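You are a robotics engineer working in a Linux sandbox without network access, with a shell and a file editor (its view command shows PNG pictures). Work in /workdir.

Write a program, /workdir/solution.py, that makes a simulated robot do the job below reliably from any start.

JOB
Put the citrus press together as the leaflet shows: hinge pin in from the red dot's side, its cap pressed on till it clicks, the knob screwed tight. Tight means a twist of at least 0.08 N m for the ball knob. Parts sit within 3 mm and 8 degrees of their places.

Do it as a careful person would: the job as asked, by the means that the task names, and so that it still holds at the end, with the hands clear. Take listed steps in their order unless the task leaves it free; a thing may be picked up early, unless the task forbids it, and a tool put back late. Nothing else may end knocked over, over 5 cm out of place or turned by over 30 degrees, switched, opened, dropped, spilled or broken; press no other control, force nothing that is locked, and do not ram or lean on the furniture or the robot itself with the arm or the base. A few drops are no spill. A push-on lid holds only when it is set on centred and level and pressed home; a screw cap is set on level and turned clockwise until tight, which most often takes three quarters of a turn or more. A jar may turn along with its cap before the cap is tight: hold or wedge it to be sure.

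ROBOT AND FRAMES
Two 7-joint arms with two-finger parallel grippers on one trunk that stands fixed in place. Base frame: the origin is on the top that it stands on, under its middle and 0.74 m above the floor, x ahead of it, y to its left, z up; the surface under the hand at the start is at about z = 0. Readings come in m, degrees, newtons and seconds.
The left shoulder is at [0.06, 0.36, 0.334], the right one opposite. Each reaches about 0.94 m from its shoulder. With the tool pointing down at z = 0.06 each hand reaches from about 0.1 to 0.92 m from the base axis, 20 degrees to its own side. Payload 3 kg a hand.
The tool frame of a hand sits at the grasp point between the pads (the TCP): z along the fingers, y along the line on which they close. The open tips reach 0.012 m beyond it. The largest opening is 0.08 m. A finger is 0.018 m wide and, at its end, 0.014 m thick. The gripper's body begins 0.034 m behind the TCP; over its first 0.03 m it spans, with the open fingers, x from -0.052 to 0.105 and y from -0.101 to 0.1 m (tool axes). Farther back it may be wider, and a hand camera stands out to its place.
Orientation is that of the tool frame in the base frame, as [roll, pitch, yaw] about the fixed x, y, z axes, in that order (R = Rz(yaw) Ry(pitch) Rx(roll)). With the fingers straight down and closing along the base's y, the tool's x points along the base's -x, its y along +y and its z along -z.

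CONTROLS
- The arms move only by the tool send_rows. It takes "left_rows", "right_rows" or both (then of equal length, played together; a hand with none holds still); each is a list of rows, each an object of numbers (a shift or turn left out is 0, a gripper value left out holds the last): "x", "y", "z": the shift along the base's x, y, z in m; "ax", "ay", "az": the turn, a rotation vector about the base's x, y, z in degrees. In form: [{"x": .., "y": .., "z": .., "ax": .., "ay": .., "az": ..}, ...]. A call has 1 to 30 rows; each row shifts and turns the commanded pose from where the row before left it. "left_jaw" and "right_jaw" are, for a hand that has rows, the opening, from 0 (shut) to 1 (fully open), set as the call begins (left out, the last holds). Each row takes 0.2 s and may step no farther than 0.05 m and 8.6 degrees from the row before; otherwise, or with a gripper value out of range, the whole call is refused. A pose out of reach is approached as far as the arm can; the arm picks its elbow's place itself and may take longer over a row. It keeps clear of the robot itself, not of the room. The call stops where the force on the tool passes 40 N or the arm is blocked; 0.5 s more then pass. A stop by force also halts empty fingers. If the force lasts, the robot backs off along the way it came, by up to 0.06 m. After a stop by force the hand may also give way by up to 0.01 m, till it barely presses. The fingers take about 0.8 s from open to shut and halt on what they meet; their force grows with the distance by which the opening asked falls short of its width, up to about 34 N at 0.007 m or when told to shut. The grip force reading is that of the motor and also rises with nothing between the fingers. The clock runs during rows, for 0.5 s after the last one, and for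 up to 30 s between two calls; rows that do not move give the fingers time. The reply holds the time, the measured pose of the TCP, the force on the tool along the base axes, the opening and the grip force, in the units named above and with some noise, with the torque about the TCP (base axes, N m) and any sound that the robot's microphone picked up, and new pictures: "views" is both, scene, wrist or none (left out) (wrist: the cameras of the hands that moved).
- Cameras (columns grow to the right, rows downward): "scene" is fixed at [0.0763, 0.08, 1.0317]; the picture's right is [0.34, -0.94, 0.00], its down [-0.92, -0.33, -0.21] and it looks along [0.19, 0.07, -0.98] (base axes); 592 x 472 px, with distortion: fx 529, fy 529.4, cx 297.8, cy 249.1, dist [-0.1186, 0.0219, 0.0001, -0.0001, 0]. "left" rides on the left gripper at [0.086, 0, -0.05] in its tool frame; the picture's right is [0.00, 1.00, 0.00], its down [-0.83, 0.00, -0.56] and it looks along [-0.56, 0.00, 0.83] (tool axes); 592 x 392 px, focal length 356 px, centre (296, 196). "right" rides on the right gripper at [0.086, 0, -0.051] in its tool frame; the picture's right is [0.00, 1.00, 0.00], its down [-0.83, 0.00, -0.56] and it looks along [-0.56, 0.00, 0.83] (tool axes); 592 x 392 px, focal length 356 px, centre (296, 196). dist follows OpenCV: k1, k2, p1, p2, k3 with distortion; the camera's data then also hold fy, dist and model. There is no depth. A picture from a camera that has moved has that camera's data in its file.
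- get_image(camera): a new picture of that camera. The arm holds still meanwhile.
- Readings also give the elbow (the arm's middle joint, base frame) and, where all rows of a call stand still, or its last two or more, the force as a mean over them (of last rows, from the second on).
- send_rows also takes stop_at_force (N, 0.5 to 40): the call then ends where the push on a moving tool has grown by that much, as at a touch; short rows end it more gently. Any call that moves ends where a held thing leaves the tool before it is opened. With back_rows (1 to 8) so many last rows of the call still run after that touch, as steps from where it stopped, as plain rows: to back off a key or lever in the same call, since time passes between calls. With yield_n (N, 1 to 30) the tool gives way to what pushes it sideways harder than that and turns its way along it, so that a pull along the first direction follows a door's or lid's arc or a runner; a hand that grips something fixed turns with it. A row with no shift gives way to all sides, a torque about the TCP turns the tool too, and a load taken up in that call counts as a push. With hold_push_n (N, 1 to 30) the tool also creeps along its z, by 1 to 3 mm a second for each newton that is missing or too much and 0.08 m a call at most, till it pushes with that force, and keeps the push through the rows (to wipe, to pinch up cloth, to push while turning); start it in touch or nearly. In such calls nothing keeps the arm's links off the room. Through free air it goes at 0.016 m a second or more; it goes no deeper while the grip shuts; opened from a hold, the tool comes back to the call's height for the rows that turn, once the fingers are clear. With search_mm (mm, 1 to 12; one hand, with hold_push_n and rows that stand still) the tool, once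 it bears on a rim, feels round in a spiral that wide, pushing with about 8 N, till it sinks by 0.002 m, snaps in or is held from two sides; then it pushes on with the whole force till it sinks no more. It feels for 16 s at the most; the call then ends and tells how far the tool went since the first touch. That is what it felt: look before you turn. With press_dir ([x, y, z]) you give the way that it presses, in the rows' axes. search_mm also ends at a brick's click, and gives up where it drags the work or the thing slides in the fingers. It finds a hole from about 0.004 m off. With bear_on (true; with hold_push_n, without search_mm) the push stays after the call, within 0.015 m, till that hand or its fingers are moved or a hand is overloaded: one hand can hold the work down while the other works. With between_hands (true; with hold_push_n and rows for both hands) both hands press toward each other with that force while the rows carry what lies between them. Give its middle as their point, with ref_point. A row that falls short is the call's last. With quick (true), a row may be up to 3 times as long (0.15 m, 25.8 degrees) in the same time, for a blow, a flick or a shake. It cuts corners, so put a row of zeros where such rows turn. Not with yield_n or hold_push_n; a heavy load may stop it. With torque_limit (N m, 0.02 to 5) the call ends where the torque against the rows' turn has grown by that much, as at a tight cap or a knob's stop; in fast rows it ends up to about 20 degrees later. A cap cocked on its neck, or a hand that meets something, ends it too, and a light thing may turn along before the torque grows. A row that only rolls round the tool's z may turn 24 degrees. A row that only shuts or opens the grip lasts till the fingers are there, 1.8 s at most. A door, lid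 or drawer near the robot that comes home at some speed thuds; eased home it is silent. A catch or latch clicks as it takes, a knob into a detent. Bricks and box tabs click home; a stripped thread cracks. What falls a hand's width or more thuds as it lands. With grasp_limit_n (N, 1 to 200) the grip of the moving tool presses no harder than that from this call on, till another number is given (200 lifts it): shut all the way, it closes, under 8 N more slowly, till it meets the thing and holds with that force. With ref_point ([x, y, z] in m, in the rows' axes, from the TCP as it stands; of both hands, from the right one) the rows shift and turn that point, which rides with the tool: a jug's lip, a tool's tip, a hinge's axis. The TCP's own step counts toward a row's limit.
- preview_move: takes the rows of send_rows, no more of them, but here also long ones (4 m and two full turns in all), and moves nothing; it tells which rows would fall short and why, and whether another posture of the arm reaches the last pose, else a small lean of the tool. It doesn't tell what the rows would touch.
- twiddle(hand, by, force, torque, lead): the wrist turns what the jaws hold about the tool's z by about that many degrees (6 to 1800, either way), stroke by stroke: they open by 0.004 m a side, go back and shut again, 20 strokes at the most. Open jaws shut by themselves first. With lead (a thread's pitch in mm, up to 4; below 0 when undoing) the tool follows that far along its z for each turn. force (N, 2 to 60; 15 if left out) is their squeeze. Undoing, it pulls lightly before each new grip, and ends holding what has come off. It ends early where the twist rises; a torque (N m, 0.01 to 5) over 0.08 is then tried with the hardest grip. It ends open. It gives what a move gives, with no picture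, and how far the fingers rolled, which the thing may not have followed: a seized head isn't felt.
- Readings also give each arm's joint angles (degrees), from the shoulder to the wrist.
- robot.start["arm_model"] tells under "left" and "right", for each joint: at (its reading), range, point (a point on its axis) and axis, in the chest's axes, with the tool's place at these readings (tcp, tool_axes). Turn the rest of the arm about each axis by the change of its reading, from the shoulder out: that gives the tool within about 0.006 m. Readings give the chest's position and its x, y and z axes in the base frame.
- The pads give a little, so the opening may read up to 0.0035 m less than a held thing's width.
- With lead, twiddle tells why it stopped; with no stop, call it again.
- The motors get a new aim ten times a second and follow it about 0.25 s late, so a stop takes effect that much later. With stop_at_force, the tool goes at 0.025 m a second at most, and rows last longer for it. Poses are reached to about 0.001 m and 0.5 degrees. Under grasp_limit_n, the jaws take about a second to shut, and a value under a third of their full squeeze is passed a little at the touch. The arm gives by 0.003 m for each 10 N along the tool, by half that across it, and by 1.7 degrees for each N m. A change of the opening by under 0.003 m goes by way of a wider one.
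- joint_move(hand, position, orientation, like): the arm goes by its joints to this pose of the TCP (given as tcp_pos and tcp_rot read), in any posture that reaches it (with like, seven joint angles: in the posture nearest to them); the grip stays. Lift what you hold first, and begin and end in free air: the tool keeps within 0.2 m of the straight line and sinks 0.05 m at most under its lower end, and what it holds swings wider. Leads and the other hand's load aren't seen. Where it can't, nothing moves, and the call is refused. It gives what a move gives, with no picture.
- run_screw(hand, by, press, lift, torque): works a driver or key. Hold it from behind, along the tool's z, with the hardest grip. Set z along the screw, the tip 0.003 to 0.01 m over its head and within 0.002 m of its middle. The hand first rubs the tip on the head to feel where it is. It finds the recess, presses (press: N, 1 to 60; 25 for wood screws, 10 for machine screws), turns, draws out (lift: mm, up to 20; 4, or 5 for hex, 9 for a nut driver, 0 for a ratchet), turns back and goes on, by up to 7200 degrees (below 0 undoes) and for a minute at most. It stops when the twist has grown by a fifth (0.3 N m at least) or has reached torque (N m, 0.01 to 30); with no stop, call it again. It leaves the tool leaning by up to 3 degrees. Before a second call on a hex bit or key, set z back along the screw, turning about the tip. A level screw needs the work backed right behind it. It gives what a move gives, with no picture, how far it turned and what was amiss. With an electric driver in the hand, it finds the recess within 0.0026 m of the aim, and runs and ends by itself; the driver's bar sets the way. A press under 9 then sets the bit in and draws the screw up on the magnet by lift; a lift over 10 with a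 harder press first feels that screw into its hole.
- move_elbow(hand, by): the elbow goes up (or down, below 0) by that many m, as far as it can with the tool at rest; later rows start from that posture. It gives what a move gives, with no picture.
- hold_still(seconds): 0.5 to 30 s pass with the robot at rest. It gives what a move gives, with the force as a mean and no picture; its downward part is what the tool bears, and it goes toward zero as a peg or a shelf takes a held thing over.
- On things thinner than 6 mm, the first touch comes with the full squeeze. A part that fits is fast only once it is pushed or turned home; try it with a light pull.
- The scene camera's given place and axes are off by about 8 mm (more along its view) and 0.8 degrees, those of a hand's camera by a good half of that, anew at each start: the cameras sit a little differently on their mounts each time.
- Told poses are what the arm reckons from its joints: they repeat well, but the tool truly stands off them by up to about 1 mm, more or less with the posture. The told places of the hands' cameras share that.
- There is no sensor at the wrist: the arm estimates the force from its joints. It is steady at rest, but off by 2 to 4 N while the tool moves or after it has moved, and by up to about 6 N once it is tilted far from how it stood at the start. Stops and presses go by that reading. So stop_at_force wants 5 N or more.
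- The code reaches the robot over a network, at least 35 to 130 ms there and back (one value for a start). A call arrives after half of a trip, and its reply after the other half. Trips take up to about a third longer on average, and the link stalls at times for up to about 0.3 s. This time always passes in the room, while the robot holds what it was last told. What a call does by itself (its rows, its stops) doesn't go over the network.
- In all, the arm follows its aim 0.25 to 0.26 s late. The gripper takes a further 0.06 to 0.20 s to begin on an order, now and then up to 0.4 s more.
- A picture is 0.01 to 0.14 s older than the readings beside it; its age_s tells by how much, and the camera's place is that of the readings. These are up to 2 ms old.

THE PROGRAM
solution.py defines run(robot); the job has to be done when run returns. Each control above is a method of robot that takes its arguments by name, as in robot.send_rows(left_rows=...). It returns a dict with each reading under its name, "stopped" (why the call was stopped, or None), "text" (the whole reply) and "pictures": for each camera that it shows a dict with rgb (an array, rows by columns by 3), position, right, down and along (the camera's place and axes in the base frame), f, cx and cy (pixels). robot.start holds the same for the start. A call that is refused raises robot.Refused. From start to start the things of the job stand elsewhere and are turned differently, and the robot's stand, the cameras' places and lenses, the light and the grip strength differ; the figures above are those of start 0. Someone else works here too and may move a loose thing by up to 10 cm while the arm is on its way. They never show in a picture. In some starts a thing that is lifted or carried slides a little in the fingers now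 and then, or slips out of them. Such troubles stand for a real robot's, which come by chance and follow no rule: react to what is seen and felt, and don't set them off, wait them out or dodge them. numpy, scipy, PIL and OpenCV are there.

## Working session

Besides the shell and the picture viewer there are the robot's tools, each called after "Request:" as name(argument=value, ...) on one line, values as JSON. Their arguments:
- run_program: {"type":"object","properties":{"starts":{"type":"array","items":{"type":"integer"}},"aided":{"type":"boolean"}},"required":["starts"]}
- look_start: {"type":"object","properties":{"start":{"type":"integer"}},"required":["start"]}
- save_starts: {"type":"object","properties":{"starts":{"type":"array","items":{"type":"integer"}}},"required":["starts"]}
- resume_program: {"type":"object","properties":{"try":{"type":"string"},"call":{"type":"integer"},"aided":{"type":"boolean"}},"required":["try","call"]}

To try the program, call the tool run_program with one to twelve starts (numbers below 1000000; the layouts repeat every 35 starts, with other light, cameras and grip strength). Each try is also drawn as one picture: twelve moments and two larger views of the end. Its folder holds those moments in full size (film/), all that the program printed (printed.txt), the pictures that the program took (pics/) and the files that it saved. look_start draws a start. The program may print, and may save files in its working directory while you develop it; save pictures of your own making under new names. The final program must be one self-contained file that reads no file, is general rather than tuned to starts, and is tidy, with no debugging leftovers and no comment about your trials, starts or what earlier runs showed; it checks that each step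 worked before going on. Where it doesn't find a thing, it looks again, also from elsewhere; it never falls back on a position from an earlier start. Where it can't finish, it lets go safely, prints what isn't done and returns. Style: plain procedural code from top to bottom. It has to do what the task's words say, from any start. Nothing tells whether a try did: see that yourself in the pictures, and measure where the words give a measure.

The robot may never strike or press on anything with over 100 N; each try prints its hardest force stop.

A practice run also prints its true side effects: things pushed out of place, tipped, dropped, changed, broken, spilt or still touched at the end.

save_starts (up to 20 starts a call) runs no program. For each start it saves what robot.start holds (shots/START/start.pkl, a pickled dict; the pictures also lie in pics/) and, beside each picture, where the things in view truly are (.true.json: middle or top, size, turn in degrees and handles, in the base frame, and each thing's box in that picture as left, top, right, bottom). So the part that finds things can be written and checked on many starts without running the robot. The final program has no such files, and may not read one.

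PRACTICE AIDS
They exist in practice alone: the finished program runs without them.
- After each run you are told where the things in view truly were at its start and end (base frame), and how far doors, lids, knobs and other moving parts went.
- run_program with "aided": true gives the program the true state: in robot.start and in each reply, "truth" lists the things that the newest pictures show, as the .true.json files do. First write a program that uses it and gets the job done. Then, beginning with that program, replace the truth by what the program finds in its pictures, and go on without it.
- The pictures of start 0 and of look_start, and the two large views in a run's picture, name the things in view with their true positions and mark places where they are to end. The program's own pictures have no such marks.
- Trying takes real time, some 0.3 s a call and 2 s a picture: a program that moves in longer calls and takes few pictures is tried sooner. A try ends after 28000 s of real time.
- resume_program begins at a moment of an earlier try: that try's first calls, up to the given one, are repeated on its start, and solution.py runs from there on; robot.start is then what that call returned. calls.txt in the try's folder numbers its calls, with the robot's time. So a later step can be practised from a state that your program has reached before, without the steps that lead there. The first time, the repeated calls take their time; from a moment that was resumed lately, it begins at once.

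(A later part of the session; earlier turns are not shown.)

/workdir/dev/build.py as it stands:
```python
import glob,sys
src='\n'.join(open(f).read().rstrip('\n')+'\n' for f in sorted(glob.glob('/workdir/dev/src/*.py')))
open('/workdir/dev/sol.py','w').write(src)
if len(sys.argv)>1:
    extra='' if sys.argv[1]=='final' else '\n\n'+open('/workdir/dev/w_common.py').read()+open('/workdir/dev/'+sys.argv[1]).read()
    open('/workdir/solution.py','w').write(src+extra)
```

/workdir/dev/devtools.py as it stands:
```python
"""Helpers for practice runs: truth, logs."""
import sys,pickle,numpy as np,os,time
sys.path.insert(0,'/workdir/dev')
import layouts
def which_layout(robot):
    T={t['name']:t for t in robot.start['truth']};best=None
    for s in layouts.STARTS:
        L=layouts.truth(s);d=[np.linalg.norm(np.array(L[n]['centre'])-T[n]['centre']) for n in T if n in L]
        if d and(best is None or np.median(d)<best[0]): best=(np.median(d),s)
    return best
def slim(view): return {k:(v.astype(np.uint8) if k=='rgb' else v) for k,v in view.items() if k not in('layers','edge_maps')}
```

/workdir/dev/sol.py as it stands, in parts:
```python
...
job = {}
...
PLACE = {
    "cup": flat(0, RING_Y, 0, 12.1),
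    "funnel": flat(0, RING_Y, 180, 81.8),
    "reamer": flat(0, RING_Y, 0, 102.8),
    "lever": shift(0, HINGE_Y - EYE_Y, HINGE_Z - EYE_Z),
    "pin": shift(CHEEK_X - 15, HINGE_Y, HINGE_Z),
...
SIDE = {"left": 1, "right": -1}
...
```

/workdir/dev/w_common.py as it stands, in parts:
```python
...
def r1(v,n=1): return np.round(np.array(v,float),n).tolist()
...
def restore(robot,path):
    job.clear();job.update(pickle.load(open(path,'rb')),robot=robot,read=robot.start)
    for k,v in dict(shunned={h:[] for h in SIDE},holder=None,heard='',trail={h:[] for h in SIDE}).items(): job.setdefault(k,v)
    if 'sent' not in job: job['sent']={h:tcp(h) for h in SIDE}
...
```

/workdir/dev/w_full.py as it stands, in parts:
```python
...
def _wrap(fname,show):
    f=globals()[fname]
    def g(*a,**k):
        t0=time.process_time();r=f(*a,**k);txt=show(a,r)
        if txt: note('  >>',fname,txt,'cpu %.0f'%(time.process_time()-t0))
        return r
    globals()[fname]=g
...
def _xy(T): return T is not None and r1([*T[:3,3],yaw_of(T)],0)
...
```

```bash
cd /workdir/dev; cat >> w_full.py <<'EOF'
_wrap('plan_slide',lambda a,r:'%s %s'%(a[0],r and '%s from %s to %s grasp tilt %s'%(r['hand'],_xy(job['at']['stand']),_xy(r['goal']),r1(r['grasp'][:3,:3].ravel(),1))))
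EOF
python3 - <<'EOF'
import re
s=open('w_common.py').read()
s=s.replace("trail={h:[] for h in SIDE}).items()","trail={h:[] for h in SIDE},rounds=dict.fromkeys(PLACE,0),chance=np.random.default_rng(0)).items()")
open('w_common.py','w').write(s)
EOF
python3 build.py w_full.py; cat src/g_fit.py src/h_see.py
```

```text
# ---------------------------------------------------------------- fitting the shapes to pictures
# A thing in a view is a mesh with a chain: poses and names of unknown nudges that lead from the camera to it.

def nudge(x):
    return shift(*x[:3]) @ spin(*x[3:])


def resolve(chain, state):
    T, frames = np.eye(4), {}
    for link in chain:
        if isinstance(link, str):
            frames[link] = T
            link = nudge(state[link]) if link in state else np.eye(4)
        T = T @ link
    return T, frames


def new_view(hand, reply):
    picture = reply["pictures"][hand]
    rgb = np.asarray(picture["rgb"], np.float32)
    soft = cv2.GaussianBlur(rgb, (0, 0), 0.7)
    red, green, blue = cv2.split(soft)
    return dict(hand=hand, tool=tcp(hand), gap=gap(hand), rgb=rgb, f=picture["f"], size=np.array(rgb.shape[1::-1]),
                centre=np.array([picture["cx"], picture["cy"]]) - 0.5,
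                layers=cv2.merge([soft.mean(2), 1.5 * (red - green), 1.2 * (green - blue)]))


def look(hand):
    send(hand, np.repeat(STILL, 2, 0), views="wrist")
    return new_view(hand, job["read"])


def project(view, points):
    return points[..., :2] / np.maximum(points[..., 2:], 1) * view["f"] + view["centre"]


def sample(image, pixels):
    x, y = pixels.astype(np.float32).reshape(len(pixels), -1, 2).transpose(2, 0, 1)
    values = cv2.remap(image, x, y, cv2.INTER_LINEAR, borderMode=cv2.BORDER_REPLICATE)
    return values.reshape(pixels.shape[:-1] + image.shape[2:])


def facing(shape, T):
    return ((inv(T)[:3, 3] - shape["points"][shape["faces"][:, 0]]) * shape["normals"]).sum(1) > 0


def hidden(view, points, scene):
    pixels, covered = project(view, points), np.zeros(len(points), bool)
    for shape, T in scene:
        corners = apply(T, shape["points"])
        spots = project(view, corners)
        near = np.flatnonzero((pixels > spots.min(0)).all(1) & (pixels < spots.max(0)).all(1) & ~covered)
        if not len(near):
            continue
        faces = shape["faces"][facing(shape, T)]
        M = np.concatenate([spots[faces], np.ones((len(faces), 3, 1))], 2)
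        good = (corners[faces, 2] > 8).all(1) & (abs(np.linalg.det(M)) > 0.05)
        faces, M = faces[good], np.linalg.inv(M[good])
        shares = [np.column_stack([pixels[near], np.ones(len(near))]) @ M[:, :, k].T for k in range(3)]
        i, j = np.nonzero((shares[0] > 0) & (shares[1] > 0) & (shares[2] > 0))
        depth = 1 / sum(shares[k][i, j] / corners[faces[j, k], 2] for k in range(3))
        covered[near[i[depth < points[near[i], 2] - 0.8]]] = True
    return covered


def outline(view, shape, T, others=(), step=3.5):
    """Points, in the camera's frame, on the edges of a shape that show, and the edges' normals in the picture."""
    a, b = facing(shape, T)[shape["sides"].T]
    ends = apply(T, shape["points"])[shape["edges"][(a != b) | (a & shape["crease"])]]
    ends = ends[(ends[:, :, 2] > 20).all(1)]
    run = project(view, ends[:, 1]) - project(view, ends[:, 0])
    length = np.linalg.norm(run, axis=1) + 1e-9
    marks = np.arange(step / 2, length.sum(), step)
    edge = np.searchsorted(np.cumsum(length), marks)
    share = ((np.cumsum(length)[edge] - marks) / length[edge])[:, None]
    points = ends[edge, 0] * share + ends[edge, 1] * (1 - share)
    pixels = project(view, points)
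    keep = np.flatnonzero((pixels > 4).all(1) & (pixels < view["size"] - 5).all(1))
    keep = keep[~hidden(view, points[keep], [(shape, T), *others])]
    return points[keep], (run[edge, ::-1] * [1, -1] / length[edge, None])[keep]


def find_edges(view, pixels, normals, width):
    """How far along its normal the nearest clear edge lies from each pixel, and how clear that edge is."""
    offsets = np.arange(-np.ceil(2.5 * width) - 1.5, np.ceil(2.5 * width) + 1.6, 0.5)
    lines = pixels[:, None] + offsets[:, None] * normals[:, None]
    along = (normals[:, ::-1] * [1, -1])[:, None]
    profile = np.mean([sample(view["layers"], lines + k * along) for k in (-2, -1, 0, 1, 2)], 0)
    slope = np.linalg.norm(profile[:, 3:] - profile[:, :-3], axis=2) / 1.5 / (profile[:, :, :1].mean(1) + 25)
    offsets, inner = offsets[1:-4] + 0.75, slope[:, 1:-1]
    score = (inner >= slope[:, :-2]) * (inner > slope[:, 2:]) * inner / (inner + 0.08)
    best = (score * np.exp(-0.5 * (offsets / width) ** 2)).argmax(1)
    a, b, c = [slope[np.arange(len(best)), best + k] for k in range(3)]
    found = offsets[best] + 0.25 * np.clip((a - c) / np.minimum(a - 2 * b + c, -1e-9), -1, 1)
    return found, score.any(1) * b ** 2 / (b ** 2 + 0.05 ** 2)


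def scene_of(view, state):
    """The shapes of a view in the camera's frame, with the frames of their nudges."""
    return [(MESH[name], *resolve(chain, state)) for name, chain in view["things"]]


def edges_of(view, state, name):
    """For each thing of that name in the view: its outline, and the frames of its nudges."""
    scene = scene_of(view, state)
    for i, (shape, T, frames) in enumerate(scene):
        if view["things"][i][0] == name:
            others = [other[:2] for k, other in enumerate(scene) if k != i
                      and {name, view["things"][k][0]} != {"pad", "finger"} and view["things"][k][0] != "pad"]
            points, normals = outline(view, shape, T, others)
            if len(points) > 4:
                yield points, normals, frames


def fit(views, names, spread, reach=4, state=None):
    """Finds the nudges that lay the named things' outlines on the pictures' edges.

    `spread` tells how large each nudge is likely to be, `reach` how many pixels off the outlines may lie at first.
    Gives the nudges and the share of each outline that was seen.
    """
    keys = list(spread)
    state = {key: np.array((state or {}).get(key, np.zeros(6)), float) for key in keys}
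    stiffness = 1 / np.maximum(np.concatenate([spread[key] for key in keys]), 1e-3) ** 2
    for width in [*np.geomspace(reach, 1, 2 + int(2.6 * np.log(reach))), 1]:
        slopes, misses, weights, owners = [np.zeros((0, 6 * len(keys)))], [[]], [[]], []
        for view in views:
            for name in names:
                for points, normals, frames in edges_of(view, state, name):
                    miss, weight = find_edges(view, project(view, points), normals, width)
                    pull = np.column_stack([normals, -(normals * points[:, :2]).sum(1) / points[:, 2]])
                    pull *= view["f"] / points[:, 2:]
                    slope = np.zeros((len(points), len(keys), 6))
                    for key, F in frames.items():
                        if key in spread:
                            twist = np.radians(np.cross(points - F[:3, 3] - F[:3, :3] @ state[key][:3], pull))
                            slope[:, keys.index(key)] = np.hstack([pull @ F[:3, :3], twist @ F[:3, :3]])
                    slopes.append(slope.reshape(len(points), -1))
                    misses.append(miss)
                    weights.append(weight)
                    owners += [name] * len(points)
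        J, miss, weight = np.vstack(slopes), np.concatenate(misses), np.concatenate(weights)
        x, change = np.concatenate([state[key] for key in keys]), np.zeros(J.shape[1])
        for _ in range(4):
            trust = weight / (1 + ((miss - J @ change) / (0.7 * width)) ** 2) ** 2 / (2 * width) ** 2
            change = np.linalg.solve((J.T * trust) @ J + np.diag(stiffness), J.T @ (trust * miss) - stiffness * x)
        state = dict(zip(keys, (x + change).reshape(-1, 6)))
    seen = weight * (abs(miss - J @ change) < 1.2)
    return state, {name: seen[np.array(owners) == name].sum() / max(owners.count(name), 20) for name in names}


def edge_maps(view):
    """How clear an edge there is near each pixel, for eight directions of its normal."""
    if "edge_maps" not in view:
        light = cv2.blur(view["layers"][:, :, 0], (7, 7)) + 25
        dx, dy = [cv2.Sobel(view["layers"], cv2.CV_32F, *order) / 8 for order in ((1, 0), (0, 1))]
        maps = []
        for angle in np.arange(8) * np.pi / 8:
            across, along = [np.linalg.norm(dx * float(np.cos(a)) + dy * float(np.sin(a)), axis=2) / light
                             for a in (angle, angle + np.pi / 2)]
            clear = np.maximum(across - along, 0) ** 2
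            clear = cv2.dilate(clear / (clear + 0.05 ** 2), np.ones((2, 2), np.uint8), anchor=(0, 0))
            maps.append(cv2.GaussianBlur(clear, (0, 0), 0.8))
        view["edge_maps"] = np.pad(np.array(maps), ((0, 0), (1, 1), (1, 1)))
    return view["edge_maps"]


def edge_score(maps, pixels, normals):
    direction = np.round(np.arctan2(normals[..., 1], normals[..., 0]) * 8 / np.pi).astype(int) % 8
    x, y = [np.clip(pixels[..., i].astype(int) + 1, 0, maps.shape[2 - i] - 1) for i in (0, 1)]
    return maps[direction, y, x].mean(-1)


def sweep(view, name, key, reach, turns, step, around=np.zeros(6)):
    """The nudge under which a thing's outline meets most edges, from a grid of shifts and a list of turns."""
    axes = [np.arange(-(r // step), r // step + 1) * step for r in reach]
    shifts = np.stack(np.meshgrid(*axes), -1).reshape(-1, 3)
    best, top = around, -1
    for turn in turns:
        edges = list(edges_of(view, {key: around + (0, 0, 0, *turn)}, name))
        if edges:
            points, normals = [np.vstack([edge[i] for edge in edges]) for i in (0, 1)]
            every = len(points) // 250 + 1
            moved = points[::every] + (shifts @ edges[0][2][key][:3, :3].T)[:, None]
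            score = edge_score(edge_maps(view), project(view, moved), normals[::every]) * min(1, len(points) / 30)
            score *= 1 - 0.1 * np.linalg.norm(shifts, axis=1) / max(reach)
            if score.max() > top:
                best, top = around + (*shifts[score.argmax()], *turn), score.max()
    return {key: best}

# ---------------------------------------------------------------- measuring where things are

# How far a thing may lie from where it is thought to be: x, y, z and the turns about them, in its own frame.
ON_TABLE = (5, 5, 0, 0, 0, 6)
PLAY = {"cup": (2, 2, 0, 0, 0, 0), "funnel": (0.7, 0.7, 0.2, 0.3, 0.3, 3), "reamer": (0.8, 0.8, 0.2, 0.3, 0.3, 0),
        "lever": (1, 1.5, 0.7, 1, 0.7, 1), "pin": (3, 0.1, 0.1, 0, 0.3, 0.3), "cap": (3, 0.2, 0.2, 0, 1, 1),
        "knob": (1, 1, 3, 1, 1, 0)}
STAND_NEAR = (0.6, 0.6, 0, 0, 0, 0.3)
IN_FINGERS = (0.4, 0.06, 0.4, 0.15, 0.8, 0.2)
SLIDE = (5, 0.2, 5, 0.5, 15, 0.7)
ARM_ERROR = (0.7, 0.7, 0.7, 0.1, 0.1, 0.1)
CAMERA_ERROR = (3, 3, 3, 0.5, 0.5, 0.5)


def furnish(view, slack="slack"):
    """Puts the fingers and all known things into a view."""
    eye = ["lens", job["eye"][view["hand"]]]
    room, stand, things = eye + [slack, inv(view["tool"])], job["at"].get("stand"), []
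    for side in (0, 180):
        things += [(name, eye + [spin(z=side) @ shift(y=view["gap"] / 2)]) for name in ("finger", "pad")]
    for name, T in job["at"].items():
        if name == job["held"]:
            if view["hand"] == job["holder"]:
                things.append((name, eye + [name, job["in_hand"]]))
        elif name in job["mounted"][1:]:
            things.append((name, room + [upright(stand), "stand", inv(stand) @ T, name]))
        else:
            things.append((name, room + [upright(T), name, inv(upright(T)) @ T]))
    view["things"] = things
    return view


def adopt(view, state, names):
    """Takes over the fitted poses of the named things; what is mounted goes along with the stand."""
    for name, chain in view["things"]:
        if name in names or "stand" in names and name in job["mounted"]:
            T = inv(job["eye"][view["hand"]]) @ resolve(chain, state)[0]
            if name == job["held"]:
                job["in_hand"] = T
            job["at"][name] = view["tool"] @ T


def about_z(angles):
    return [(0, 0, angle) for angle in angles]


def locate(view, name, reach=14):
    """Measures a thing that stands near its known place, and tells how well it showed."""
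    furnish(view)
    turns = about_z([0] if name in ROUND else [-6, -3, 0, 3, 6])
    state = sweep(view, name, name, (reach, reach, 0), turns, 1.0)
    spread = {name: np.array(ON_TABLE) * 3, "slack": ARM_ERROR}
    state, seen = fit([view], [name], spread, 3, state)
    if seen[name] > 0.3:
        adopt(view, state, [name])
    return seen[name]


def check_grip(view):
    """Measures how the held part sits in the fingers. A large slide is believed only if it fits clearly better."""
    name = job["held"]
    state, seen = fit([furnish(view)], [name], {name: IN_FINGERS})
    swept = sweep(view, name, name, (8, 0, 8), [(0, turn, 0) for turn in range(-24, 25, 3)], 0.7)
    for start, reach in ((state, 7), (swept, 3)):
        slid, seen_slid = fit([view], [name], {name: SLIDE}, reach, start)
        if seen_slid[name] > seen[name] + 0.07:
            state, seen = slid, seen_slid
    adopt(view, state, [name])
    return seen[name]


def check_stand(view, near=False):
    """Measures the stand and what is on it. From near by, too little of it shows to change much."""
    names = job["mounted"]
    spread = {"slack": ARM_ERROR, "stand": STAND_NEAR if near else ON_TABLE}
    spread.update({name: PLAY[name] for name in names[1:]})
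    state, seen = fit([furnish(view)], names, spread, 7)
    if not near and seen["stand"] < 0.6:
        start = sweep(view, "stand", "stand", (12, 12, 0), about_z(np.arange(-6, 7, 1.5)), 1)
        moved, seen_moved = fit([view], names, spread, state=start)
        if seen_moved["stand"] > seen["stand"] + 0.08:
            state, seen = moved, seen_moved
    adopt(view, state, names)
    return seen


def look_at_stand(hand, side):
    middle = apply(job["at"]["stand"], MIDDLE["stand"])
    poses = [(looking_at(tool((0, 0, 0), side + turn, tilt), middle, 250, 200), abs(turn) / 30 + abs(tilt - 15) / 30)
             for turn in (-40, -20, 0, 20, 40) for tilt in (-15, 0, 15, 30, 45)]
    return [look(hand)] if visit(hand, poses) else []


def calibrate(hand):
    """Finds how the camera truly sits on the hand, from the pads and from several sides of the stand."""
    views = [view for side in (90, 180, 270) for view in look_at_stand(hand, side)]
    if not views:
        return
    spread = {"lens": CAMERA_ERROR, "stand": ON_TABLE}
    for i, view in enumerate(views):
        furnish(view, "slack %d" % i)
        spread["slack %d" % i] = ARM_ERROR
    state, _ = fit(views, ["stand", "pad"], spread, 14)
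    start = state | sweep(views[0], "pad", "lens", (3.5, 3.5, 5), about_z([0]), 0.35, state["lens"])
    state, seen = fit(views, ["stand", "pad"], spread, 3, start)
    if seen["stand"] < 0.45 or seen["pad"] < 0.4:
        raise Trouble("the stand is not where it was")
    job["eye"][hand] = nudge(state["lens"]) @ job["eye"][hand]
    move_stand(job["at"]["stand"] @ nudge(state["stand"]))
```

```bash
cd /workdir/dev; cat src/i_find.py
```

```text
# ---------------------------------------------------------------- finding things on the table

WOOD = np.array([0.62, 0.49, 0.34], np.float32)
COLOUR = {"stand": "green", "funnel": "plain", "lever": "pale", "cup": "plain", "reamer": "yellow", "knob": "red",
          "pin": "pale", "cap": "dark"}
LOOKOUTS = [(220, -60), (380, -170), (380, 200), (220, 230), (310, 560)]
MORE_LOOKOUTS = [(140, 130), (150, 620), (440, 480), (440, 20), (150, -200), (330, -420)]
# Likenesses that are enough from anywhere, and from right above.
SURE, FAIR = 0.68, 0.57
ON_REST = {"pin": shift(17.6, 0, 19.8), "cap": shift(-34, 0, 19.8)}


def colours(view):
    """Masks of the things' colours. The wood of the table tells the colour of the light."""
    if "colours" not in view:
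        rgb = cv2.GaussianBlur(view["rgb"], (0, 0), 0.7) / 255
        hue, fullness, _ = cv2.split(cv2.cvtColor(rgb, cv2.COLOR_RGB2HSV))
        wooden = (hue > 15) & (hue < 50) & (fullness > 0.33)
        if wooden.mean() > 0.05:
            rgb *= WOOD / np.median(rgb[wooden], 0)
        hue, fullness, value = cv2.split(cv2.cvtColor(rgb, cv2.COLOR_RGB2HSV))
        green = (hue > 85) & (hue < 175) & (fullness > 0.16)
        plain = (fullness < np.where(value < 0.3, 0.45, 0.29)) & ~green
        view["colours"] = dict(green=green, plain=plain, pale=plain & (value > 0.3), dark=plain & (value < 0.36),
                               yellow=(hue > 38) & (hue < 60) & (fullness > 0.66),
                               red=((hue < 11) | (hue > 340)) & (fullness > 0.55), brown=(hue < 26) & (value < 0.4))
    return view["colours"]


def camera_of(view):
    """Takes points from the base frame to the camera's."""
    return job["eye"][view["hand"]] @ inv(view["tool"])


def pixels_of(view, points):
    return project(view, apply(camera_of(view), points))


def on_table(view, pixels, height=0):
    eye, pixels = inv(camera_of(view)), np.reshape(pixels, (-1, 2))
    rays = np.column_stack([(pixels - view["centre"]) / view["f"], np.ones(len(pixels))]) @ eye[:3, :3].T
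    return eye[:3, 3] + rays * (height - eye[2, 3]) / np.minimum(rays[:, 2:], -0.05)


def widen(mask, by):
    return cv2.dilate(mask.astype(np.uint8), cv2.getStructuringElement(cv2.MORPH_ELLIPSE, (2 * by + 1,) * 2)) > 0


def cover(view, solids):
    """The pixels that the robot and the given solids cover."""
    mask = np.zeros(view["size"][::-1], np.uint8)
    fingers = np.split(apply(view["tool"], finger_points(view["gap"] - 4) * [1.3, 1.03, 1.05]), 2)
    solids = solids + MAST + arm_foot("left") + arm_foot("right")
    for points in fingers + [cloud([solid], solid[1].max() / 4) for solid in solids]:
        points = apply(camera_of(view), points)
        points = points[points[:, 2] > 25]
        if len(points) > 2:
            cv2.fillConvexPoly(mask, cv2.convexHull(project(view, points).astype(np.int32)), 1)
    return mask > 0


def painted_edges(view, name, covered):
    """The edge maps, less all edges that are covered or do not touch the thing's colour."""
    coloured = widen(colours(view)[COLOUR[name]], 3) if name in COLOUR else True
    return edge_maps(view) * np.pad(coloured & ~covered, 1)


def silhouette(view, shapes):
    mask = np.zeros(view["size"][::-1], np.uint8)
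    for shape, T in shapes:
        corners = np.round(16 * project(view, apply(T, shape["points"]))).astype(np.int32)
        for face in corners[shape["faces"][facing(shape, T)]]:
            cv2.fillConvexPoly(mask, face, 1, shift=4)
    return mask > 0


def likeness(view, name, T, covered):
    """How well a thing at a pose agrees with the picture's edges and colours. What is hidden counts against it."""
    shape = (MESH[name], camera_of(view) @ T)
    others = [(MESH[part], shape[1] @ PLACE[part]) for part in job["mounted"][1:] if name == "stand"]
    points, normals = outline(dict(view, centre=view["centre"] + 300, size=view["size"] + 600), *shape, others, 2)
    if len(points) < 8:
        return 0
    score = edge_score(painted_edges(view, name, covered), project(view, points), normals)
    if name in COLOUR:
        body, known = silhouette(view, [shape]), ~covered & ~silhouette(view, others)
        coloured = colours(view)[COLOUR[name]] & known
        stray = colours(view)["plain"] & known | coloured
        overlap = (body & coloured).sum() / max((body & known | widen(body, 8) & stray).sum(), 1)
        score = np.sqrt(score * overlap)
    return score


def guesses(view, name, lying, covered):
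    """The poses on the table at which a thing's outline meets most edges of its colour."""
    camera, maps = camera_of(view), painted_edges(view, name, covered)
    body = apply(lying, MESH[name]["points"])
    radius, top = np.hypot(body[:, 0], body[:, 1]).max(), 0 if name == "stand" else body[:, 2].max()
    scale = view["f"] / (inv(camera)[2, 3] - top)
    near = widen(colours(view)[COLOUR[name]] & ~covered, int(scale * (25 if name in ("cup", "stand") else 8)))
    spots = on_table(view, 2 * np.argwhere((near & ~covered)[::2, ::2])[:, ::-1], top) * [1, 1, 0]
    spots = spots[(spots[:, 1] > job["table"][0]) & (spots[:, 1] < job["table"][1])]
    if not len(spots):
        return []
    middle = on_table(view, view["centre"])[0]
    steps = ((spots - middle) @ camera[:3, :3].T).astype(np.float32)[:, None]
    best, best_yaw = np.zeros(len(spots)), np.zeros(len(spots))
    same_all_round = name in ROUND and abs(lying[2, 2]) > 0.99
    for yaw in [0] if same_all_round else np.arange(0, 360, np.degrees(4 / scale / radius)):
        points, normals = outline(view, MESH[name], camera @ flat(*middle[:2], yaw) @ lying, step=2)
        chosen = np.arange(len(spots))
        for many in (16, 150):
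            some = np.linspace(0, len(points) - 1, many).astype(int)
            score = edge_score(maps, project(view, points[some] + steps[chosen]), normals[some])
            chosen, score = chosen[np.argsort(-score)[:400]], -np.sort(-score)[:400]
        better = score > best[chosen]
        best[chosen[better]], best_yaw[chosen[better]] = score[better], yaw
    found, least = [], max(0.15, 0.6 * best.max())
    while len(found) < 6 and best.max() > least:
        i = best.argmax()
        found.append(flat(*spots[i, :2], best_yaw[i]) @ lying)
        best[np.linalg.norm(spots - spots[i], axis=1) < 14] = 0
    return found


def polish(view, name, T, covered):
    """Fits a thing from a guess, and gives its likeness and its pose."""
    base, lying = upright(T), inv(upright(T)) @ T
    things = [(name, [camera_of(view) @ base, name, lying])]
    things += [(part, [camera_of(view) @ base, name, PLACE[part]]) for part in job["mounted"][1:] if name == "stand"]
    bare = dict(view, things=things)
    state = sweep(bare, name, name, (9, 9, 0), about_z([0]), 1.5)
    state, _ = fit([bare], [name], {name: np.array(ON_TABLE) * 2}, 3, state)
    T = base @ nudge(state[name]) @ lying
    return likeness(view, name, T, covered), T


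def search(view, name, covered):
    poses = [T for lying in LYING[name] for T in guesses(view, name, lying, covered)]
    if name in ("lever", "pin"):
        poses += [upright(T) @ spin(z=180) @ inv(upright(T)) @ T for T in poses]
    return max([(0, None)] + [polish(view, name, T, covered) for T in poses], key=lambda found: found[0])


def rest_under(view, name, T, covered):
    """The pose of the rest, if the pin or cap that was found lies on it."""
    x, y, _ = on_table(view, pixels_of(view, T[:3, 3]), ON_REST[name][2, 3])[0]
    yaws = np.arange(0, 360, 4) if name == "cap" else yaw_of(T) + np.arange(-12, 13, 4)
    rests = [flat(x, y, yaw) @ shift(-ON_REST[name][0, 3]) for yaw in yaws]
    score, rest = polish(view, "rest", max(rests, key=lambda R: likeness(view, "rest", R, covered)), covered)
    return rest if score > 0.45 and np.hypot(*(rest @ ON_REST[name])[:2, 3] - (x, y)) < 7 else None


def find_table(views):
    """The y of the table's right and left edges, or of the farthest that the views show."""
    limits = []
    for side in (-1, 1):
        view = max(views, key=lambda view: side * view["tool"][1, 3])
        ys = np.arange(380, (side * on_table(view, [(8, 196), (584, 196)])[:, 1]).max(), 1.5) * side
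        xs, score = np.arange(150, 440, 5), []
        for slope in np.radians(np.arange(-3, 3.1, 0.5)):
            lines = pixels_of(view, np.stack(np.broadcast_arrays(xs, ys[:, None] + slope * (xs - 300), 0), -1))
            across = np.tile((lines[0, -1] - lines[0, 0])[::-1] * [1, -1], (len(xs), 1))
            score.append(edge_score(edge_maps(view), lines, across))
        score = np.max(score, 0)
        limits.append(ys[np.argmax(score > 0.8 * score.max())] if score.max() > 0.42 else ys[-1])
    return limits


def find_leaflets(views):
    """Frames of the boards on the far side of the table: pale within their lower edge, wood before and beside it."""
    along = np.linspace(-202, 202, 21)
    inside = [(x, y, 1.73 * x) for x in (3, 10) for y in along]
    outside = [(x, y, 0) for x in (-4, -10) for y in along]
    outside += [(x, side * y, 0) for x in (4, 12) for y in (218, 228, 240, 255) for side in (1, -1)]
    signs = np.array([1] * len(inside) + [-1] * len(outside))
    ys = np.arange(job["table"][0] + 100, job["table"][1] - 190, 6)
    spots = np.stack(np.meshgrid(np.arange(400, 600, 3), ys, [0]), -1).reshape(-1, 1, 3)
    yaws = np.arange(-12, 12.1, 1)
    score = np.zeros((len(yaws), len(spots)))
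    for view in views:
        paper = np.pad(np.where(colours(view)["plain"] | colours(view)["green"], 1, -1) * ~cover(view, []), 1)
        for i, yaw in enumerate(yaws):
            pixels = pixels_of(view, spots + apply(spin(z=yaw), inside + outside))
            x, y = np.moveaxis(np.clip(pixels + 1.5, 0, view["size"] + 1).astype(int), -1, 0)
            score[i] += paper[y, x] @ signs
    found = []
    while score.max() > 45:
        i, j = np.unravel_index(score.argmax(), score.shape)
        found.append(flat(*spots[j, 0, :2], yaws[i]))
        score[:, abs(spots[:, 0, 1] - spots[j, 0, 1]) < 420] = 0
    return found


def find_clutter(views):
    """Solids for all else that stands on the table: closed patches of edges that are no known thing."""
    found = []
    for view in views:
        marks = (edge_maps(view).max(0)[1:-1, 1:-1] > 0.45) | colours(view)["brown"]
        y = on_table(view, np.argwhere(marks | True)[:, ::-1])[:, 1].reshape(marks.shape)
        marks &= ~widen(cover(view, obstacles()[1:]), 6) & (y > job["table"][0] + 6) & (y < job["table"][1] - 6)
        patches = (~widen(~widen(marks, 3), 3)).astype(np.uint8)
        cv2.drawContours(patches, cv2.findContours(patches, cv2.RETR_EXTERNAL, cv2.CHAIN_APPROX_NONE)[0], -1, 1, -1)
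        patches = widen(~widen(patches == 0, 6), 6).astype(np.uint8)
        for patch in cv2.findContours(patches, cv2.RETR_EXTERNAL, cv2.CHAIN_APPROX_NONE)[0]:
            (x, y), sides, yaw = cv2.minAreaRect(on_table(view, patch[:, 0])[:, :2].astype(np.float32))
            (a, b), height = np.array(sides) / 2, min(sides) if min(sides) < 58 else 130
            if min(sides) > 19:
                found.append((np.linalg.norm(patch.mean((0, 1)) - view["centre"]),
                              placed(flat(x, y, yaw), [box(-a, a, -b, b, 0, height)])[0]))
    solids = []
    for _, solid in sorted(found, key=lambda each: each[0]):
        if clearance(solid[0][None, :3, 3] * [1, 1, 0], solids)[0] > 12:
            solids.append(solid)
    return solids


def look_down(x, y):
    """A picture straight down on a place, by whichever hand gets there."""
    poses = [(looking_at(tool((0, 0, 0), heading, 34), (x, y, 0), 500, 0), abs(heading - 180) / 20)
             for heading in range(90, 271, 15)]
    hands = sorted(SIDE, key=lambda hand: 300 * parked(hand) - SIDE[hand] * y)
    for hand in hands:
        if visit(hand, poses):
            return [look(hand)]
    return []


def recognise(view, name, known):
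    """The likeness and pose of a thing in a view, at its last place if it still fits there."""
    covered = cover(view, job["boards"] + [s for other in known for s in placed(job["at"][other], HULL[other])])
    last, score = job["at"].get(name), 0
    if last is not None:
        column, row = (pixels_of(view, apply(last, MIDDLE[name])) + 1).astype(int).clip(0, view["size"] + 1)
        if not np.pad(~widen(cover(view, []), 6), 1)[row, column]:
            return 0, last
        score, T = polish(view, name, last, covered)
        length, angle = apart(T, last)
        if length < 4 and (angle < 4 or name in ROUND + ("cap",)):
            score, T = score + 0.06, last
        if score > SURE:
            return score, T
    found_score, found = search(view, name, covered)
    if found_score <= score:
        return score, last if last is None else T
    if name in ON_REST:
        rest = rest_under(view, name, found, covered)
        found = found if rest is None else rest @ ON_REST[name]
    return found_score, found


def put_at(name, T):
    """Notes a new place. The rest goes along with what lies on it."""
    if name == "stand" and "stand" in job["at"]:
        move_stand(T)
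    job["at"][name] = T
    if on_rest(name):
        job["at"]["rest"] = upright(T) @ shift(-ON_REST[name][0, 3])
    job["clutter"] = [solid for solid in job["clutter"] if clearance(T[None, :3, 3], [solid])[0] > 0]


def survey(names, views=()):
    """Finds things: in the given views, from above where they seem to be, and then from all other lookouts."""
    missing, been = list(names), []
    hints = {name: job["at"][name][:2, 3] for name in names if name in job["at"]}
    hints.update(job.pop("fallen", {}))
    while True:
        for name in list(missing) if views else ():
            unsure = missing + ["rest"] + job["mounted"] * ("stand" in missing)
            known = [other for other in job["at"] if other not in unsure]
            score, T, view = max([(*recognise(view, name, known), view) for view in views], key=lambda each: each[0])
            if score > SURE or score > FAIR and np.linalg.norm(pixels_of(view, T[:3, 3]) - view["centre"]) < 130:
                put_at(name, T)
                missing.remove(name)
            elif score > FAIR - 0.15:
                hints[name] = T[:2, 3]
            elif name in job["at"] and name != "stand" and score:
                del job["at"][name]
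        if not missing:
            return
        spots = [(np.clip(hints[name][0] + 40, 150, 440), hints[name][1]) for name in missing if name in hints]
        spots = [spot for spot in spots + LOOKOUTS + MORE_LOOKOUTS
                 if all(np.hypot(*np.subtract(spot, old)) > 50 for old in been)]
        if not spots:
            raise Trouble("the %s cannot be found" % " and the ".join(missing))
        been.append(spots[0])
        views = look_down(*spots[0])


def explore():
    """Maps the table, finds all things and learns how the cameras sit."""
    job.update(at={}, boards=[], clutter=[box(100, 800, -900, 900, 0, 280)])
    views = [view for spot in LOOKOUTS for view in look_down(*spot)]
    for calibrated in (False, True):
        job["table"] = find_table(views)
        job["boards"] = [solid for T in find_leaflets(views) for solid in leaflet_hull(T)]
        if calibrated:
            job["clutter"] = []
            survey(list(COLOUR), views)
        else:
            survey(["stand"], views)
            job["clutter"] = [box(100, 800, -900, 900, 0, 135)]
            for hand in sorted(SIDE, key=parked):
                calibrate(hand)
    job["clutter"] = find_clutter(views)
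    return True
```

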